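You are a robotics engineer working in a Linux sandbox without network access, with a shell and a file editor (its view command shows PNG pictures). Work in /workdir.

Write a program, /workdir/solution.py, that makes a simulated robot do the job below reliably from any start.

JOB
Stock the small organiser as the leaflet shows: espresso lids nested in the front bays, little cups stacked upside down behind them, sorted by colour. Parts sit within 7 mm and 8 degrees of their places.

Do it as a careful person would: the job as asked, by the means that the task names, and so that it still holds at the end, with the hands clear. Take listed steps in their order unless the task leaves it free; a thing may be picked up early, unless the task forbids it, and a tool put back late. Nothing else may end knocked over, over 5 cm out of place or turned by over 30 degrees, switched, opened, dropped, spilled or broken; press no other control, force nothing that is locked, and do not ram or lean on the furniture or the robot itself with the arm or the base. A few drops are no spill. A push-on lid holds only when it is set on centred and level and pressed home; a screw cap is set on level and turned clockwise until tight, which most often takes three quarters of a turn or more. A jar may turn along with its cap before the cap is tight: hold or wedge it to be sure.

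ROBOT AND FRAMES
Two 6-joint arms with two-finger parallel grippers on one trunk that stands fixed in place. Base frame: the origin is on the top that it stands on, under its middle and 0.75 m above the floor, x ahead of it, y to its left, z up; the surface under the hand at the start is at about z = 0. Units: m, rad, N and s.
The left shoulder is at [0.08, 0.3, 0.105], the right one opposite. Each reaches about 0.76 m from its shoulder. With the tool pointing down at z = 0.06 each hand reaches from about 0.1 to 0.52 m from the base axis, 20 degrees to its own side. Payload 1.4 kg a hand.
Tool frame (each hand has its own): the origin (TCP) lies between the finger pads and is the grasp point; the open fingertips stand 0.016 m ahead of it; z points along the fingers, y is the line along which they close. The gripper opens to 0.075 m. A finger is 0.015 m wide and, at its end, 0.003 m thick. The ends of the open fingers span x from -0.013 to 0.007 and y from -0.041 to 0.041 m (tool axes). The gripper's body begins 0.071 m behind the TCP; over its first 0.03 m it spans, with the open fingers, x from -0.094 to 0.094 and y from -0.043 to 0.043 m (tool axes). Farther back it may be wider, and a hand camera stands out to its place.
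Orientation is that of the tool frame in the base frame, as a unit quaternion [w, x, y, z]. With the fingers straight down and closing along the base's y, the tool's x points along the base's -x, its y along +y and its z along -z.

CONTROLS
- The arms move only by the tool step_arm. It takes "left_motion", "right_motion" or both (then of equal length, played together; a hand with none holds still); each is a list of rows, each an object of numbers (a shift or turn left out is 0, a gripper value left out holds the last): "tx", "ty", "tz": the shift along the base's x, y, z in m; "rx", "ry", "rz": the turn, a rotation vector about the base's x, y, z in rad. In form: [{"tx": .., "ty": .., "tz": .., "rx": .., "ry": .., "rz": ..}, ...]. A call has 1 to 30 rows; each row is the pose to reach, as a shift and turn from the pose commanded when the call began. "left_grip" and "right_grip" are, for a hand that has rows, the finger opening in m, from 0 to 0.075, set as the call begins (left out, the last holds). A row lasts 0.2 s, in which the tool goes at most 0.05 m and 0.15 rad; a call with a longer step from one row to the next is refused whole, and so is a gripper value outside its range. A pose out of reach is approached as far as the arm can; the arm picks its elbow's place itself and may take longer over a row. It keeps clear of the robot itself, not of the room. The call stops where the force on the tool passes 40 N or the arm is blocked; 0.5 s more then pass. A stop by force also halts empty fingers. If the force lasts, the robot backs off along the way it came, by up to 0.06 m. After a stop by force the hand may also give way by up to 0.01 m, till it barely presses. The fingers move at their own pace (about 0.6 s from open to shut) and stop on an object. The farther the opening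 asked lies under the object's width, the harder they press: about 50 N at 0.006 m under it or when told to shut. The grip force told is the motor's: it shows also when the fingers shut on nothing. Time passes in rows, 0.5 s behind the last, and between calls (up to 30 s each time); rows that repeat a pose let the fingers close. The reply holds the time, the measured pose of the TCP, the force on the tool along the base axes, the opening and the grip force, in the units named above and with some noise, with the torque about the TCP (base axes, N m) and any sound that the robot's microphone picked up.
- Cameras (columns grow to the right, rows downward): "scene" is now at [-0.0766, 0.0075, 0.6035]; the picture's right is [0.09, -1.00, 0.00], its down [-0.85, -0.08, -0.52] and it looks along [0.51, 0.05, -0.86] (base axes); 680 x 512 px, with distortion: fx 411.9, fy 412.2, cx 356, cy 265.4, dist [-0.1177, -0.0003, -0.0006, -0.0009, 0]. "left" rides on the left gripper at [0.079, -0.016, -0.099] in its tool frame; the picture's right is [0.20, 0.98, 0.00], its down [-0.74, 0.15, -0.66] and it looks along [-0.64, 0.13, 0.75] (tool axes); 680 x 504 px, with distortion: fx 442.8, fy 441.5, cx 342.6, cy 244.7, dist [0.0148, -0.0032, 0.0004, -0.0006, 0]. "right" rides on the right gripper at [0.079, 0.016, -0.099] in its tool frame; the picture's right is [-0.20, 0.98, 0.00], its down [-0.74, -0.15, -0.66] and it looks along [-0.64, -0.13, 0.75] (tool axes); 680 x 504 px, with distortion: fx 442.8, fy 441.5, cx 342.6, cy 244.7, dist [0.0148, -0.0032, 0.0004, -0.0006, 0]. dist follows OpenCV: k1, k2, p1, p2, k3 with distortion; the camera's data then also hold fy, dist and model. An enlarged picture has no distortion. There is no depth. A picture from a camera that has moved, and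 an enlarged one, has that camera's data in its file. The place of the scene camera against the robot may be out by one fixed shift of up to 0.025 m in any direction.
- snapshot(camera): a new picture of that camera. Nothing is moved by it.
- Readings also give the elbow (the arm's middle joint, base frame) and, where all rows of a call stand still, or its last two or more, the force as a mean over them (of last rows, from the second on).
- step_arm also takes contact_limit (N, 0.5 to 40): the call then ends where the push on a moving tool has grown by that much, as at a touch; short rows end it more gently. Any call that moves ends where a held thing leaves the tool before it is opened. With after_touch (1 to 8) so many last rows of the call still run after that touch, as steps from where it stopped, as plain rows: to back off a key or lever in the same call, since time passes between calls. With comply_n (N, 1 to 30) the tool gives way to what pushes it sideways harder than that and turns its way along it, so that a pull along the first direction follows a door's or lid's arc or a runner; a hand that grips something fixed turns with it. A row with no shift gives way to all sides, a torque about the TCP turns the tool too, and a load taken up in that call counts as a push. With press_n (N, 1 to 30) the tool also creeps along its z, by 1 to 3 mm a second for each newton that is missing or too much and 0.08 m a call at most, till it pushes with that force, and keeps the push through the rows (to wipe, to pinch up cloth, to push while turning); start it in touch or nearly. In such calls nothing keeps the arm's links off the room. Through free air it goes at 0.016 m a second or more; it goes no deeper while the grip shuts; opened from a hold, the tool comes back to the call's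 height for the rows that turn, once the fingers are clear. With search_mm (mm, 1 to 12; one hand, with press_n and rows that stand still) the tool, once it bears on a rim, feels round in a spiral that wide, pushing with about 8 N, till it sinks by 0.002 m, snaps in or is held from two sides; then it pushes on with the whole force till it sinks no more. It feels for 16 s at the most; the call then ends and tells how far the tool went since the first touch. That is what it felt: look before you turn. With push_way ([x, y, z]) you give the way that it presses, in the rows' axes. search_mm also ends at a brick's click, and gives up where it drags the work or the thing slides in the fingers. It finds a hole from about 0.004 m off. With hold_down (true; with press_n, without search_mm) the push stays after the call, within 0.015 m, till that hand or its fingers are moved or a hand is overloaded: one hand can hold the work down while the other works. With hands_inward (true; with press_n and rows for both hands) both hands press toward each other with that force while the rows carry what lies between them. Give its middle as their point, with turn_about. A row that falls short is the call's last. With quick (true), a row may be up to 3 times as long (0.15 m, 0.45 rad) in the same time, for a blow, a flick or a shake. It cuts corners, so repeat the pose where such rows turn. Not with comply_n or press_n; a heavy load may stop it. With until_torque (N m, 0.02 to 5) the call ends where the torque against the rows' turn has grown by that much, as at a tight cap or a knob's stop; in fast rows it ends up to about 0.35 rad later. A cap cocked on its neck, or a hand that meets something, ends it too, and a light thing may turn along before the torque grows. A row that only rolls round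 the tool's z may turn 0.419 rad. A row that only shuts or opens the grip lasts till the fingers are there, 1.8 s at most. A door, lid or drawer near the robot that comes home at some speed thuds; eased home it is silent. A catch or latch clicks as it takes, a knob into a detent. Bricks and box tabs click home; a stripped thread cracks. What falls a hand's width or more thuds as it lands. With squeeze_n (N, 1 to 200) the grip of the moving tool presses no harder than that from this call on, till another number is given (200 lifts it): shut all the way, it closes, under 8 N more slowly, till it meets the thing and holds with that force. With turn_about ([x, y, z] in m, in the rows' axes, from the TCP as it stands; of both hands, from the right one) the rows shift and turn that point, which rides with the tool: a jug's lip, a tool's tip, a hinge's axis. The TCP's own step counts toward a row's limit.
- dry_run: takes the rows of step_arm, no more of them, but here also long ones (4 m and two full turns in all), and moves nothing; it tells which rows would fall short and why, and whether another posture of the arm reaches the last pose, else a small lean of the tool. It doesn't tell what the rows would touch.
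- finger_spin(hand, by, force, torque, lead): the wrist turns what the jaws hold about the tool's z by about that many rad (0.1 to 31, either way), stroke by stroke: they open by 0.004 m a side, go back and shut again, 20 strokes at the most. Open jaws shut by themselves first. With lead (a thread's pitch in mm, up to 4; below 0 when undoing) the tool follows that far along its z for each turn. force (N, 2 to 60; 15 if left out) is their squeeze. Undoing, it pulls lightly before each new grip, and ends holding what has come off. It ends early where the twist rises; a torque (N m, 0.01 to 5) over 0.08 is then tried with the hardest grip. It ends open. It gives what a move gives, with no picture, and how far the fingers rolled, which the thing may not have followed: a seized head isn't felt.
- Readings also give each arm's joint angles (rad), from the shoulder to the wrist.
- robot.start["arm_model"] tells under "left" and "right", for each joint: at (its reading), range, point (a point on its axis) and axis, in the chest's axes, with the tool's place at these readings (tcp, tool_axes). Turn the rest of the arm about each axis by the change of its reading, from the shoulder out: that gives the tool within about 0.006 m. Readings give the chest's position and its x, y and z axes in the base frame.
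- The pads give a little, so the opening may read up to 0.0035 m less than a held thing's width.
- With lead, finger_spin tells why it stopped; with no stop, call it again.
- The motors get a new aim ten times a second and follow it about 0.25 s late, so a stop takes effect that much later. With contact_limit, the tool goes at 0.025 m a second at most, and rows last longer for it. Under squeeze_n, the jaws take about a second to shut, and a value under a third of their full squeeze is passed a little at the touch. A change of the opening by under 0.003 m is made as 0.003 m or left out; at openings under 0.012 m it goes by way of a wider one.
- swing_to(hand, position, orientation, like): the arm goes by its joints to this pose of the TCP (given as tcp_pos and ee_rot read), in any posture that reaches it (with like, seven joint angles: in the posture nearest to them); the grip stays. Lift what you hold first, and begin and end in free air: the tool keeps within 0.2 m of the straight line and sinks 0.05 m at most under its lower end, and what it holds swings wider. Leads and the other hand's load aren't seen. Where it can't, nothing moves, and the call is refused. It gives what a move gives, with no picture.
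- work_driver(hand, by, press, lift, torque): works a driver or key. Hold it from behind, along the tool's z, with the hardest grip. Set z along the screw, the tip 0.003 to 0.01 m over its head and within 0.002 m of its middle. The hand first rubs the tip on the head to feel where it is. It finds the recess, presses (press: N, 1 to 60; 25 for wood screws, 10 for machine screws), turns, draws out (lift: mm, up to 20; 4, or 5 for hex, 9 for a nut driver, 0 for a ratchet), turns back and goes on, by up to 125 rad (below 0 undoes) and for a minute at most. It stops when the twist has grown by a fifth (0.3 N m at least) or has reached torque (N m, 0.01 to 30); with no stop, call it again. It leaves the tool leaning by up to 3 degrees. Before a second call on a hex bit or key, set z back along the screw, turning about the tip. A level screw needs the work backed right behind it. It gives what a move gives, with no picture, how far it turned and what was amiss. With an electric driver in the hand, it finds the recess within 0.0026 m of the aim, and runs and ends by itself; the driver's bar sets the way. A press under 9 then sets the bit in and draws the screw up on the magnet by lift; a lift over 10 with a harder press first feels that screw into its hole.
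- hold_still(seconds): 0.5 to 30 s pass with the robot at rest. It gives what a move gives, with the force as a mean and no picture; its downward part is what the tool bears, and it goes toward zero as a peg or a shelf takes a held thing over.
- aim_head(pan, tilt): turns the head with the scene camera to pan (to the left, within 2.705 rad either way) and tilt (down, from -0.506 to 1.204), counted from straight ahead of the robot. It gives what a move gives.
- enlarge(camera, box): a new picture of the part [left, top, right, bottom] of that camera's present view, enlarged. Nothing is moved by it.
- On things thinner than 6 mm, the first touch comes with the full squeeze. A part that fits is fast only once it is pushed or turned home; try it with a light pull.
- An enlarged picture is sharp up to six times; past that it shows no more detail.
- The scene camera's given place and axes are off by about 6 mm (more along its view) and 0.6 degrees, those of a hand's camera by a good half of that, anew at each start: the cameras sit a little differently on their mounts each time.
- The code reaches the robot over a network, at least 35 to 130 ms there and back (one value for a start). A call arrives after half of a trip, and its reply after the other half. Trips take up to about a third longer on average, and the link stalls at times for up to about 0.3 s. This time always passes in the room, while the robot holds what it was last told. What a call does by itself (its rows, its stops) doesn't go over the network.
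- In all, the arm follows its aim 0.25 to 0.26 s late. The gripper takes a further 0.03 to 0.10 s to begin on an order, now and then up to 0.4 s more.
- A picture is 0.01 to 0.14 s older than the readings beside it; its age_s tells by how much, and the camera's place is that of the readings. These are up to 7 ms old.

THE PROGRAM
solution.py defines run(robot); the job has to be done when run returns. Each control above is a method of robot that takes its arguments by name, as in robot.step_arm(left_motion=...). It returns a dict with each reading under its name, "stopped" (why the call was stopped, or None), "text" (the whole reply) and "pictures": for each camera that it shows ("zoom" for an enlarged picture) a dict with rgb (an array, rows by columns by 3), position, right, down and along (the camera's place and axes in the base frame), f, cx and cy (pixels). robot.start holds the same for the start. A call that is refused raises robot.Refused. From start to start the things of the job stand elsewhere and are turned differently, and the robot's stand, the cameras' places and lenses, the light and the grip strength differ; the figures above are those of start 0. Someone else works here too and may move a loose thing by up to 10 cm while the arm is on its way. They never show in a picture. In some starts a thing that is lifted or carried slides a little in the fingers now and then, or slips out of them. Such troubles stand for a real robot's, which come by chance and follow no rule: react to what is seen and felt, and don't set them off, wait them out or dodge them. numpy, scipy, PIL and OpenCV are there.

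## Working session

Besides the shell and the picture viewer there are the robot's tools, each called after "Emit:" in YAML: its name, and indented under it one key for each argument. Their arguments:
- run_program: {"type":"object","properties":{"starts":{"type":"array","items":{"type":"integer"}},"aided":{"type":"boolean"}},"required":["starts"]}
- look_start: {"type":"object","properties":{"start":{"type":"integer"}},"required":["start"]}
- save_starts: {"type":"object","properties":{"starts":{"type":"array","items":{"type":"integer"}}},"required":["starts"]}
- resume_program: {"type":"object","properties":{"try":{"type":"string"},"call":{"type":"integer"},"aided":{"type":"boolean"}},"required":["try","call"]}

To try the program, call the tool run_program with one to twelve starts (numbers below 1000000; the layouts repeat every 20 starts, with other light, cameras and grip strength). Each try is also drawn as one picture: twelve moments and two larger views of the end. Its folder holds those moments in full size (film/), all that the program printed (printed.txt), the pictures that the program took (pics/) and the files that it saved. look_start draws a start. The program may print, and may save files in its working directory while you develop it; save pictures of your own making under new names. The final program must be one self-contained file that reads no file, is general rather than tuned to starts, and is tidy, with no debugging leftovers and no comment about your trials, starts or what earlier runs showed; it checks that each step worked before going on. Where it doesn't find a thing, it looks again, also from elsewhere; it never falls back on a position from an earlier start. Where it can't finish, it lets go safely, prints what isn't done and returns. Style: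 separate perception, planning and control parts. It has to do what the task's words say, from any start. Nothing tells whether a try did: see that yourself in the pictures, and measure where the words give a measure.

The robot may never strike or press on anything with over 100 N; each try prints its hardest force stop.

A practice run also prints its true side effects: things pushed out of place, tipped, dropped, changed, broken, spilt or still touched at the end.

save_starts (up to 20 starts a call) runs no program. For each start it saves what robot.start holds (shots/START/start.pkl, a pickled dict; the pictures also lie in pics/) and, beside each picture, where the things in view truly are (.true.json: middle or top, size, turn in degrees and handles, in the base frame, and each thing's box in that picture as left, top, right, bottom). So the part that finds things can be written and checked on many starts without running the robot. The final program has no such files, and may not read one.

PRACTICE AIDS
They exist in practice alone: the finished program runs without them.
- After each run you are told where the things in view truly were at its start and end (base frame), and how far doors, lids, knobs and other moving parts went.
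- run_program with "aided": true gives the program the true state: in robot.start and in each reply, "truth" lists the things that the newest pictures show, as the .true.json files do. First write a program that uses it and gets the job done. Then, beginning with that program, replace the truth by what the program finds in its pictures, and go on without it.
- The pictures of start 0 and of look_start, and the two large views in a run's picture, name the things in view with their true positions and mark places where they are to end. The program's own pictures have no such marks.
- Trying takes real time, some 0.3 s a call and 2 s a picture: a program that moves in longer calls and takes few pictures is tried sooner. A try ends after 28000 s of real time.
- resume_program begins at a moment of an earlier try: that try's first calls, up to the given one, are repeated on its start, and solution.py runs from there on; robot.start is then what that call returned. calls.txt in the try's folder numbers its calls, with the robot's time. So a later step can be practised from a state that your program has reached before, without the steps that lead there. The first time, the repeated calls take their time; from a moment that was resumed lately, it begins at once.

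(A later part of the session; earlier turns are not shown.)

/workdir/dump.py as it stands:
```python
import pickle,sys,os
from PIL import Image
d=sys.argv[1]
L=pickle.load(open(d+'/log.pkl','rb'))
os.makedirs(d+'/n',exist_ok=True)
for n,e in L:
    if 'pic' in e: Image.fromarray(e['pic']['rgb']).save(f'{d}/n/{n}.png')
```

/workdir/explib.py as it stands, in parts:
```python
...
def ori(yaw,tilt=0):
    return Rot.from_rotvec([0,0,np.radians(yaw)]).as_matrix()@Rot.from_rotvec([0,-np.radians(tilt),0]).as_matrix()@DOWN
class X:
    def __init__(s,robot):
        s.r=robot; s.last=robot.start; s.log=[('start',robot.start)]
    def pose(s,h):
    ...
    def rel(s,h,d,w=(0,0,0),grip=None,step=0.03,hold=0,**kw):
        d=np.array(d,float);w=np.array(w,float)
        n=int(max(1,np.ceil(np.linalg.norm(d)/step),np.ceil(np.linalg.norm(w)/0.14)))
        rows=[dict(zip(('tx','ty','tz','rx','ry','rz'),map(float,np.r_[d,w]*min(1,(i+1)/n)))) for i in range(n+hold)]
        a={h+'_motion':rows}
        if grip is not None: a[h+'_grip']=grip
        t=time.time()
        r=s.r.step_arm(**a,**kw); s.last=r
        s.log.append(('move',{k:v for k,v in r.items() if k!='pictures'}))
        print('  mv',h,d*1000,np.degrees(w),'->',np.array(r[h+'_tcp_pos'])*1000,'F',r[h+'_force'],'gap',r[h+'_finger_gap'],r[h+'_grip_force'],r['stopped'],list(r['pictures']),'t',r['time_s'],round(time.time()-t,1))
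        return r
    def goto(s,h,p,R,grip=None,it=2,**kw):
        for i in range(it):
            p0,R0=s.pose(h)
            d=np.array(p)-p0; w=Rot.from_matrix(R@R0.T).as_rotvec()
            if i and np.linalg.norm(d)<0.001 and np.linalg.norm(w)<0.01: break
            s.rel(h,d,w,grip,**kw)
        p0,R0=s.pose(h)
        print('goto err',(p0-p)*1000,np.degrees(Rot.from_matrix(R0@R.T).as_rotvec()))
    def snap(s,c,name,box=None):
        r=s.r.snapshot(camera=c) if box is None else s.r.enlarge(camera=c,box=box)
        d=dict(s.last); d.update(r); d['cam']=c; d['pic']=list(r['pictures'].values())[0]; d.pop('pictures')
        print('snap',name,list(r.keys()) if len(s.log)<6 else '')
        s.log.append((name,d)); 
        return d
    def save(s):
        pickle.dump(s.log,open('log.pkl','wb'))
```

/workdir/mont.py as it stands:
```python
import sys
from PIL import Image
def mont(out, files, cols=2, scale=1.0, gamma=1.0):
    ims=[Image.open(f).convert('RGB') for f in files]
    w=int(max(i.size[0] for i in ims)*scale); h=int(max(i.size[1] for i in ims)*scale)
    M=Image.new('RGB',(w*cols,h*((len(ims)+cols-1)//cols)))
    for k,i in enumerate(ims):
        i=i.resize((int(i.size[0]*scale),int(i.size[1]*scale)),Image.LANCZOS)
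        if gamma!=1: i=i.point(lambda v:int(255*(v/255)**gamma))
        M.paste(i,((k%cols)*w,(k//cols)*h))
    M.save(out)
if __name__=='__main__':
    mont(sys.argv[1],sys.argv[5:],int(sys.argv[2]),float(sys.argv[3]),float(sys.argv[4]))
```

View /workdir/v/a.png

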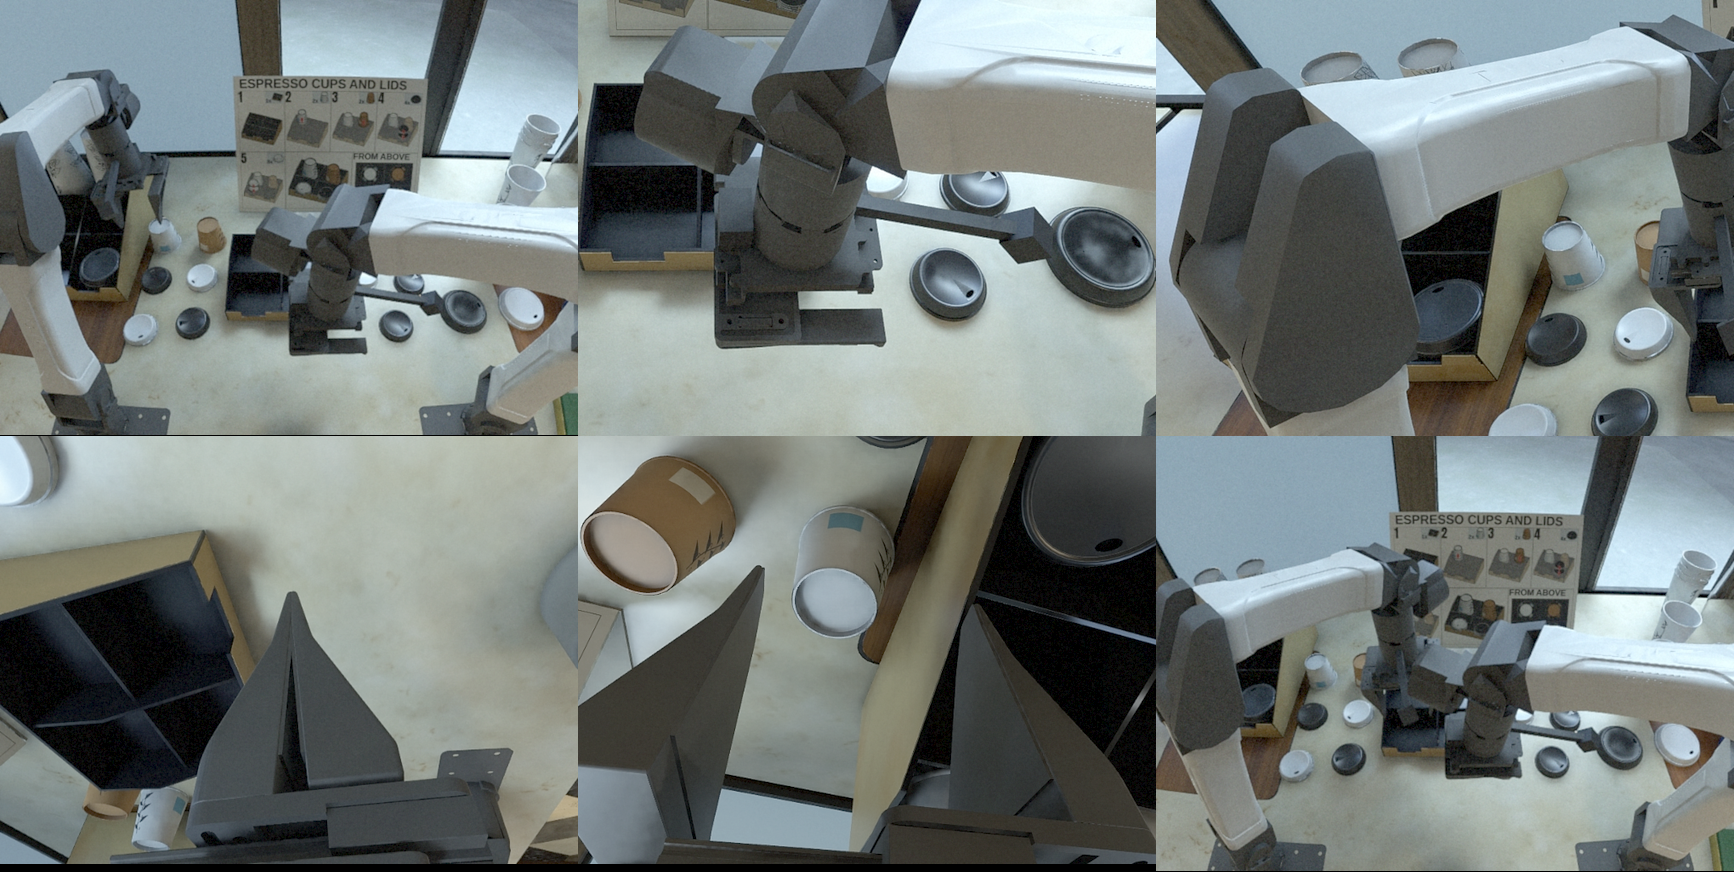

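```bash
cd /workdir; cat > geo1.py <<'EOF'
import numpy as np, pickle, json, cv2
from scipy.spatial.transform import Rotation as Rot
from scipy.optimize import least_squares
np.set_printoptions(precision=4,suppress=True,linewidth=150)
L={n:e for n,e in pickle.load(open('runs/003_start11/log.pkl','rb')) if 'pic' in e}
def proj(c,P,d=np.zeros(6)):
    R=Rot.from_rotvec(d[3:]).as_matrix()@np.array([c['right'],c['down'],c['along']]).T
    X=(np.atleast_2d(P)-np.array(c['position'])-d[:3])@R
    x=X[:,:2]/X[:,2:]
    k=c.get('dist',np.zeros(5)); r2=(x**2).sum(1,keepdims=True)
    x=x*(1+k[0]*r2+k[1]*r2**2)
    return x*[c['f'],c.get('fy',c['f'])]+[c['cx'],c['cy']]
z=json.load(open('runs/002_start11/pics/008_zoom.json'))
C=np.array([0.332,0.025,0])
def pts(s):
    hf,hn,n1,n2,uk,hd,H=s; a,b=0.0785,0.1005
    return {k:np.array(v)+C for k,v in dict(BL=(a,b,H),BR=(a,-b,H),FL=(-a,b,hf),FR=(-a,-b,hf),fl=(-a,b,0),fr=(-a,-b,0),
      N1=(-a,n2,hf),N2=(-a,n1,hf),N3=(-a,-n1,hf),N4=(-a,-n2,hf),n1=(-a,n2,hn),n2=(-a,n1,hn),n3=(-a,-n1,hn),n4=(-a,-n2,hn),
      DL=(0,b-.003,hd),DR=(0,-b+.003,hd),KL=(uk,b,H),KR=(uk,-b,H)).items()}
obs=[(z,dict(BL=(162,98),BR=(622,97),FL=(125,461),FR=(642,455),fl=(136,499),fr=(633,497),N1=(199,459),N2=(312,458),N3=(456,457),N4=(569,456),n1=(203,478),n2=(312,477),n3=(457,477),n4=(567,476),DL=(153,271),DR=(625,269),KL=(145,200))),
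 (L['org2']['pic'],dict(FR=(215,122),FL=(642,37),fr=(222,93),fl=(608,13),BR=(292,343),n4=(273,97),n3=(356,80),N4=(271,112),N3=(359,94),n2=(471,56),n1=(561,39),N2=(475,70),N1=(575,51),DL=(608,192),KL=(619,243))),
 (L['org1']['pic'],dict(FR=(160,65),fr=(179,33),BR=(272,347),n4=(239,35),N4=(233,49),n3=(345,11),N3=(347,24),DL=(662,160))),
 (L['l2']['pic'],dict(FL=(500,67),fl=(478,40),BL=(377,367),N1=(432,45),n1=(427,33),DL=(420,241))),
]
def f(x):
    P=pts(x[:7]); r=[]
    for i,(c,o) in enumerate(obs):
        d=x[7+6*i:13+6*i]
        r+=list((proj(c,[P[k] for k in o],d)-np.array(list(o.values()))).ravel())
        r+=list(d[:3]/0.01)+list(d[3:]/(0.01 if i==0 else 0.1))
    r.append((x[6]-0.066)/0.0003)
    return r
r=least_squares(f,np.r_[0.03,0.02,0.028,0.072,0.04,0.04,0.066,np.zeros(24)],loss='soft_l1')
print(r.x[:7]); 
for i in range(4): print(r.x[7+6*i:10+6*i]*1000,np.degrees(r.x[10+6*i:13+6*i]))
print(np.round(r.fun,1))
EOF
python3 geo1.py
```

```text
[0.0332 0.018  0.0281 0.0717 0.0223 0.0472 0.0657]
[ 12.1546  -4.4618 -23.5838] [-0.5757 -0.9675 -0.698 ]
[-19.3382   9.1465  -5.4049] [ 1.7774 -4.8345  1.1427]
[-19.3283   8.9375  -5.1218] [ 1.6604 -5.1909  0.886 ]
[  2.0735 -13.0649  -3.5001] [1.1648 0.8632 4.3177]
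[ 0.5 -0.3 -1.3 -0.2 -0.9 -1.5  0.5  1.6  1.   0.6  2.7 -0.3 -0.3  0.  -0.6  0.4  0.4  0.6 -0.4  1.   0.3 -0.2  2.1  0.1 -0.6 -0.7 -0.3 -0.3 -0.5
 -0.5 -1.7 -0.3  0.8  0.2  1.2 -0.4 -2.4 -1.  -1.7 -1.2 -0.3  0.4 -0.1  0.3  2.3 -1.8 -0.3 -1.   3.   1.7 -0.2 -0.3  0.4 -0.1 -0.3 -0.6 -0.5  0.1
 -1.6  1.   0.8 -0.9  2.3  0.5 -0.3 -0.1 -0.7  0.6 -0.2  0.1 -1.9  0.9 -0.5  0.3 -0.8  0.2  0.9 -0.4  0.3 -1.4  3.6  1.6 -1.2 -1.  -0.1  0.5 -0.1
 -0.3 -0.3  1.2 -0.3  0.2 -1.9  0.9 -0.5  0.3 -0.9  0.2  0.9 -0.6  0.5  0.  -0.7  0.3 -0.2  0.6 -2.1  0.5  0.6 -1.6  0.2 -1.3 -0.4  0.2  0.2  0.8
 -1.1]
```

```bash
cd /workdir; sed -i "s/        print('snap',name.*/        pass/" explib.py; sed -i "s/^        print('  mv'/        if s.verbose or r['stopped']: print('  mv'/; s/s.r=robot; s.last/s.verbose=False; s.r=robot; s.last/; s/^        print('goto err'/        if s.verbose: print('goto err'/" explib.py
cat > e.py <<'EOF'
def run(robot):
    x=X(robot)
    try:
        robot.aim_head(pan=0.0,tilt=0.95)
        for h,sg in (('right',-1),('left',1)):
            x.goto(h,[0.3,sg*0.23,0.13],ori(0),it=1)
            x.goto(h,[0.13,sg*0.1,0.05+0.06],ori(-sg*45),it=1)
            x.goto(h,[0.13,sg*0.05,0.05],ori(-sg*70),it=1)
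            for g in (0.075,0.05,0.025,0.0):
                x.rel(h,[0,0,0],grip=g,hold=2); x.snap(h,f'{h}_g{int(g*1000)}')
                if g in (0.075,0.025): x.snap(h,f'{h}_gz{int(g*1000)}',[180,120,520,372])
            x.rel(h,[0,0,0.07],grip=0.075)
            x.goto(h,[0.22,sg*0.0,0.13],ori(-sg*30),it=1); x.snap(h,f'{h}_o1')
            x.goto(h,[0.25,0.025+sg*0.05,0.10],ori(0),it=1); x.snap(h,f'{h}_o2')
            x.goto(h,[0.30,0.025+sg*0.13,0.12],ori(-sg*70),it=1); x.snap(h,f'{h}_o3')
            x.goto(h,[0.30,0.025+sg*0.10,0.09],ori(-sg*80,25),it=1); x.snap(h,f'{h}_o4')
            x.goto(h,[0.30,0.025+sg*0.13,0.12],ori(-sg*30),it=1)
            if sg<0:
                x.goto(h,[0.31,-0.2,0.06],ori(0,0),it=1); x.snap(h,f'{h}_p1')
                x.goto(h,[0.27,-0.19,0.05],ori(0,25),it=1); x.snap(h,f'{h}_p2');  x.snap(h,f'{h}_p2z',[190,30,530,282])
                x.goto(h,[0.3,-0.19,0.12],ori(0,0),it=1)
                x.goto(h,[0.42,-0.19,0.11],ori(10,10),it=1); x.snap(h,f'{h}_p3')
                x.goto(h,[0.40,-0.138,0.085],ori(10,20),it=1); x.snap(h,f'{h}_p4')
                x.goto(h,[0.30,-0.2,0.13],ori(0,0),it=1)
                x.goto(h,[0.14,-0.45,0.15],ori(-60,10),it=1)
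            else:
                x.goto(h,[0.30,0.25,0.11],ori(0,0),it=1)
                x.goto(h,[0.26,0.27,0.09],ori(70,0),it=1); x.snap(h,f'{h}_p1')
                x.goto(h,[0.33,0.26,0.07],ori(80,10),it=1); x.snap(h,f'{h}_p2')
                x.goto(h,[0.33,0.24,0.12],ori(80,10),it=1)
                x.goto(h,[0.42,0.24,0.11],ori(60,15),it=1); x.snap(h,f'{h}_p3')
                x.goto(h,[0.25,0.24,0.13],ori(0,0),it=1)
                x.goto(h,[0.12,0.47,0.15],ori(60,10),it=1)
        x.snap('scene','parked'); x.snap('scene','big',[40,100,280,330]); x.snap('scene','rgt',[440,100,680,330])
    finally: x.save()
EOF
cat explib.py e.py > solution.py
```

```text
(no output)
```

Emit:
run_program:
  starts: [11]
  aided: true

```text
start 11: the program ran to its end; ended at 72 s after 72 calls; force stops 0; side effects: none; picture: runs/004_start11/film.png
truly, at the start (base frame, m): small organiser middle [0.332, 0.025, 0.033], turned -90.0 degrees; little paper cup middle [0.447, -0.138, 0.031], turned -115.0 degrees; little paper cup middle [0.437, 0.283, 0.031], turned -45.0 degrees; little paper cup middle [0.439, 0.181, 0.031], turned -83.0 degrees; little paper cup middle [0.45, -0.237, 0.031], turned 16.0 degrees; espresso lid middle [0.239, -0.187, 0.008], turned -49.0 degrees; espresso lid middle [0.332, -0.23, 0.008], turned 33.0 degrees; espresso lid middle [0.339, 0.283, 0.008], turned 116.0 degrees; espresso lid middle [0.247, 0.19, 0.008], turned -161.0 degrees; espresso lid middle [0.345, 0.189, 0.008], turned -130.0 degrees; espresso lid middle [0.23, 0.286, 0.008], turned -63.0 degrees; espresso lid middle [0.349, -0.138, 0.008], turned 36.0 degrees; cup lid middle [0.346, 0.387, 0.041], turned 120.0 degrees; cup lid middle [0.346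, 0.387, 0.035], turned 30.0 degrees; paper cup middle [0.39, -0.42, 0.065], turned -70.0 degrees; paper cup middle [0.526, 0.387, 0.157], turned 157.0 degrees
truly, at the end (base frame, m): small organiser middle [0.332, 0.025, 0.033], turned -90.0 degrees; little paper cup middle [0.447, -0.138, 0.031], turned -115.0 degrees; little paper cup middle [0.437, 0.283, 0.031], turned -45.0 degrees; little paper cup middle [0.439, 0.181, 0.031], turned -83.0 degrees; little paper cup middle [0.45, -0.237, 0.031], turned 16.0 degrees; espresso lid middle [0.239, -0.187, 0.008], turned -49.0 degrees; espresso lid middle [0.332, -0.23, 0.008], turned 33.0 degrees; espresso lid middle [0.339, 0.283, 0.008], turned 116.0 degrees; espresso lid middle [0.247, 0.19, 0.008], turned -161.0 degrees; espresso lid middle [0.345, 0.189, 0.008], turned -130.0 degrees; espresso lid middle [0.23, 0.286, 0.008], turned -63.0 degrees; espresso lid middle [0.349, -0.138, 0.008], turned 36.0 degrees; teaspoon middle [0.155, -0.5, 0.007], turned -82.0 degrees; sponge middle [0.035, -0.47, 0.016]; cup lid middle [0.265, -0.45, 0.009], turned -60.0 degrees; mug middle [0.235, -0.595, 0.048], turned -110.0 degrees
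```

```bash
cd /workdir; d=runs/004_start11; python3 dump.py $d; cd $d/n;  python3 /workdir/mont.py /workdir/v/a.png 3 0.85 0.7 parked.png big.png rgt.png left_p1.png left_p2.png left_p3.png right_p2z.png right_p4.png right_o4.png; python3 /workdir/mont.py /workdir/v/b.png 2 1 0.6 right_g75.png right_g25.png right_gz75.png left_gz25.png
```

```text
(no output)
```

View /workdir/v/a.png

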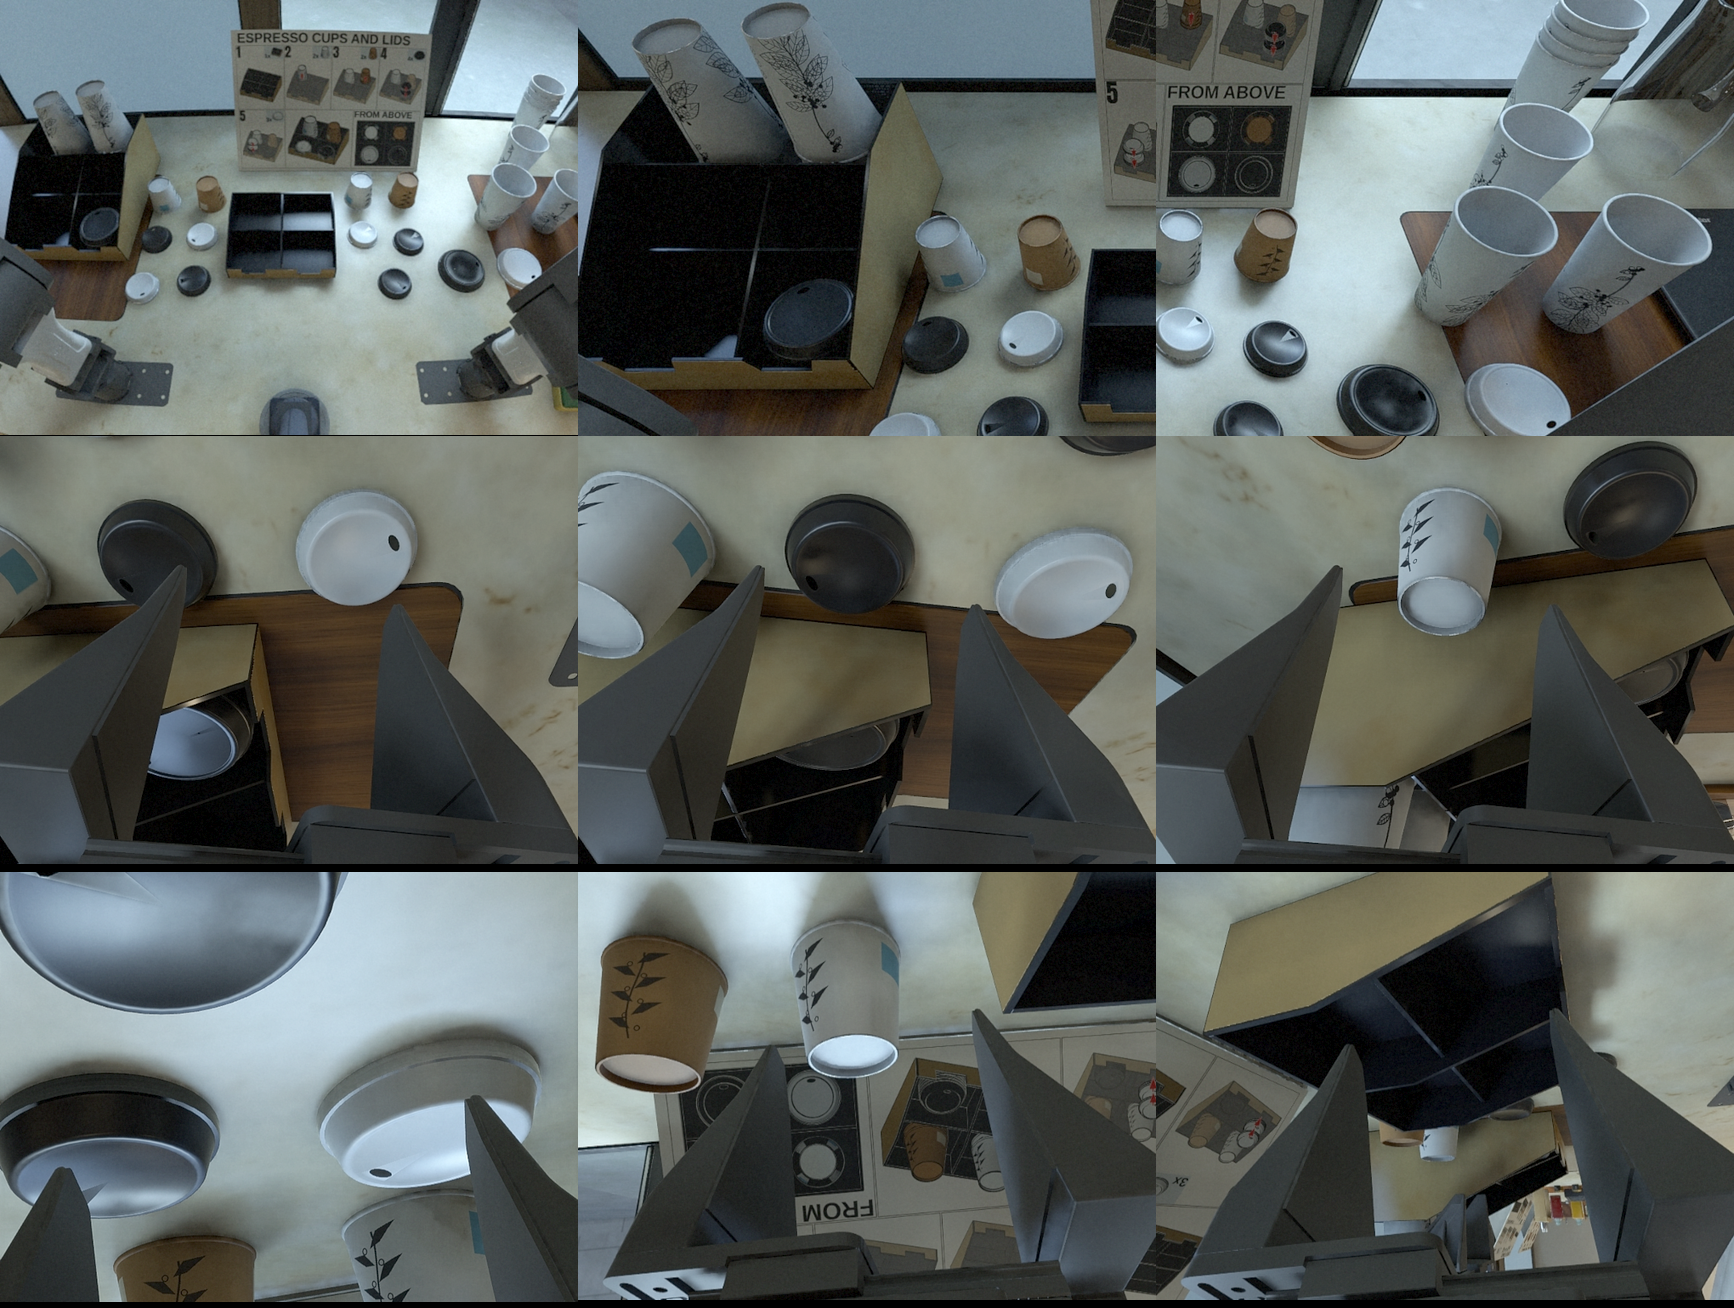

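View /workdir/v/b.png

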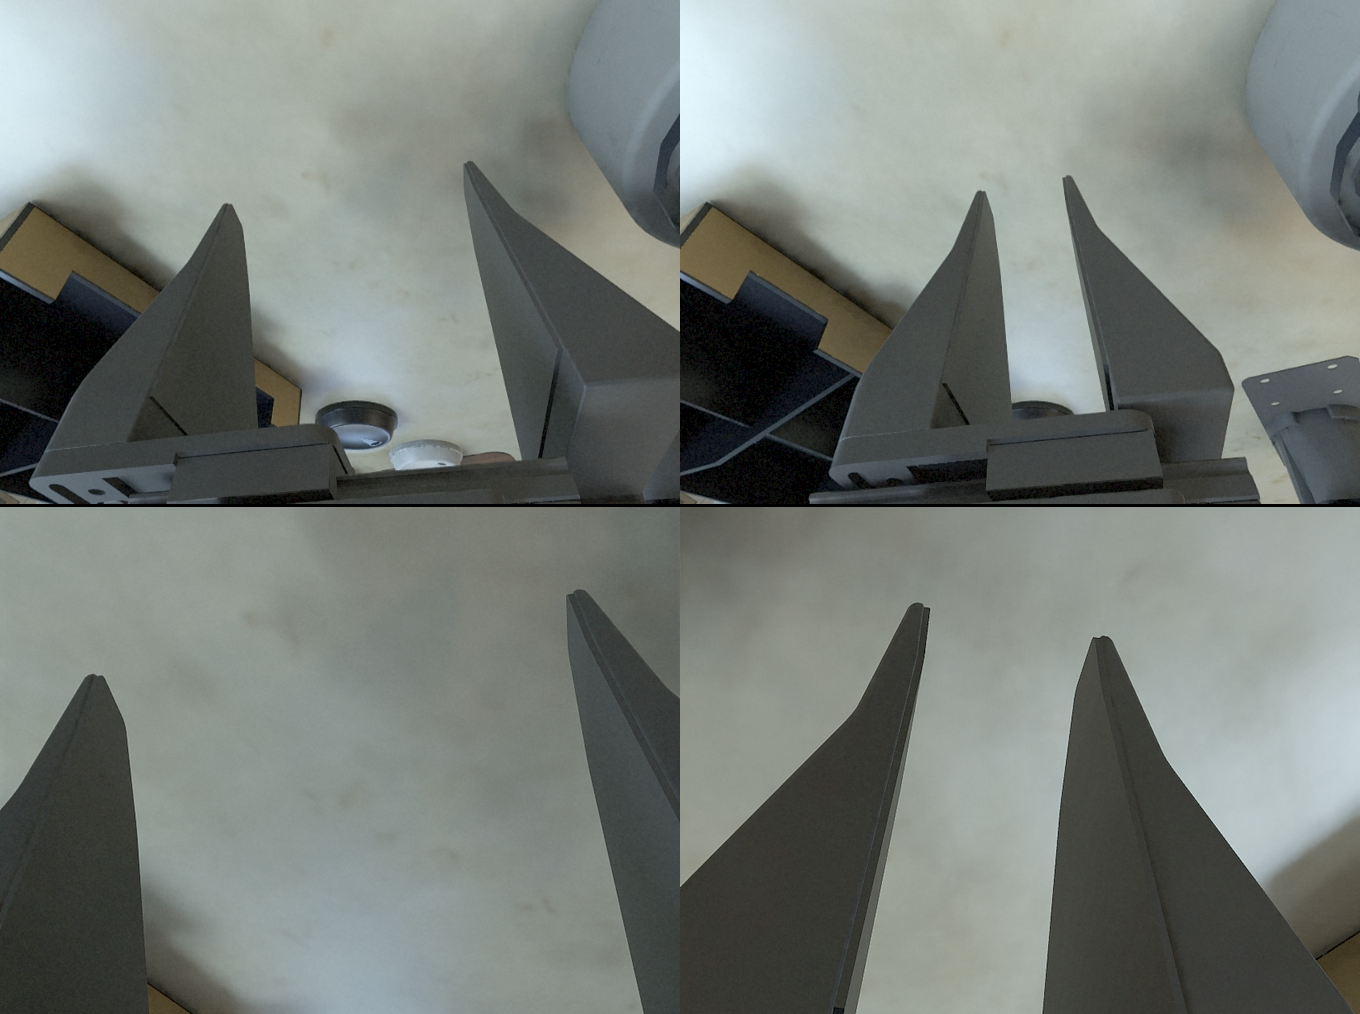

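```bash
cd /workdir; cat > geo2.py <<'EOF'
import numpy as np, pickle, json, cv2
from scipy.spatial.transform import Rotation as Rot
from scipy.optimize import least_squares
np.set_printoptions(precision=4,suppress=True,linewidth=150)
L={n:e for n,e in pickle.load(open('runs/004_start11/log.pkl','rb')) if 'pic' in e}
def mount(e,h,c=None):
    c=c or e['pic']; q=e[h+'_ee_rot']; R=Rot.from_quat([q[1],q[2],q[3],q[0]]).as_matrix()
    return R.T@(np.array(c['position'])-e[h+'_tcp_pos']), R.T@np.array([c['right'],c['down'],c['along']]).T
for h in ('right','left'):
    ms=[mount(e,h) for n,e in L.items() if n.startswith(h)]
    print(h,np.mean([m[0] for m in ms],0),np.std([m[0] for m in ms],0)); print(np.mean([m[1] for m in ms],0).T, np.std([m[1] for m in ms],0).max())
    ms=[]
    for s in range(20):
        st=pickle.load(open(f'shots/{s}/start.pkl','rb')); ms.append(mount(st,h,st['pictures'][h]))
    print(h,np.mean([m[0] for m in ms],0),np.std([m[0] for m in ms],0)); print(np.mean([m[1] for m in ms],0).T, np.std([m[1] for m in ms],0).max())
t,R=mount(L['right_g75'],'right'); c=L['right_g75']['pic']
def pr(P):
    X=(P-t)@R; x=X[:2]/X[2]; x=x*(1+0.0148*(x@x)); return x*[c['f'],c['fy']]+[c['cx'],c['cy']]
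for n,sg,a,b in [('neartip',-1,(228,204),(302,191)),('fartip',-1,(243,229),(314,216)),('knee',-1,(186,266),(274,254)),('baseout',-1,(82,380),(193,367)),('farin',-1,(256,428),(331,422)),
   ('neartip',1,(468,161),(388,176)),('knee',1,(519,215),(420,231)),('nearin',1,(585,386),(440,405)),('padend',1,(559,348),(428,366))]:
    r=least_squares(lambda p:np.r_[pr(p+[0,sg*0.0375,0])-a,pr(p+[0,sg*0.0125,0])-b],[0,0,0.])
    print(n,sg,r.x*1000,r.fun)
EOF
python3 geo2.py; python3 - <<'EOF'
from PIL import Image
im=Image.new('RGB',(1700,960))
for i in range(20):
    a=Image.open(f'/workdir/shots/{i}/pics/000_right.png').crop((180,120,520,360))
    im.paste(a,((i%5)*340,(i//5)*240))
im.save('/workdir/v/a.png')
EOF
```

```text
right [ 0.0788  0.0155 -0.0997] [0.0004 0.0002 0.0002]
[[-0.2033  0.9791  0.0001]
 [-0.7376 -0.1531 -0.6577]
 [-0.6439 -0.1338  0.7533]] 0.0016437474206518917
right [ 0.0789  0.0162 -0.0997] [0.0006 0.0007 0.0002]
[[-0.2034  0.9791  0.0001]
 [-0.7384 -0.1533 -0.6568]
 [-0.643  -0.1337  0.7541]] 0.0011845449599689178
left [ 0.0794 -0.016  -0.0995] [0.0006 0.0003 0.0002]
[[ 0.2021  0.9794 -0.0012]
 [-0.7383  0.1515 -0.6573]
 [-0.6435  0.1337  0.7537]] 0.0017220361065643317
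left [ 0.079  -0.0162 -0.0995] [0.0007 0.0006 0.0002]
[[ 0.2025  0.9793  0.0001]
 [-0.7383  0.1528 -0.657 ]
 [-0.6434  0.133   0.7539]] 0.001155339850415373
neartip -1 [ 3.1624 -1.286  18.0608] [-0.0265 -0.155   0.026   0.1515]
fartip -1 [-7.294   0.0905 17.657 ] [-0.1137 -0.6977  0.1115  0.6826]
knee -1 [  5.022   -6.2884 -12.4504] [ 0.1177  0.765  -0.1147 -0.7449]
baseout -1 [  8.0574 -18.2132 -47.7565] [ 0.0532  0.424  -0.0509 -0.4105]
farin -1 [-53.0398  -3.3264 -30.2782] [ 0.0804  0.7887 -0.0771 -0.7712]
neartip 1 [ 1.7151  1.3365 20.8462] [ 0.0949  0.5469 -0.097  -0.5609]
knee 1 [  3.0383   7.6179 -10.0498] [ 0.0555  0.3602 -0.0573 -0.3717]
nearin 1 [  2.1193   4.9305 -57.8264] [ 0.2241  2.3349 -0.2433 -2.4432]
padend 1 [  0.8069   3.9697 -48.7449] [ 0.1847  1.6866 -0.1969 -1.7571]
```

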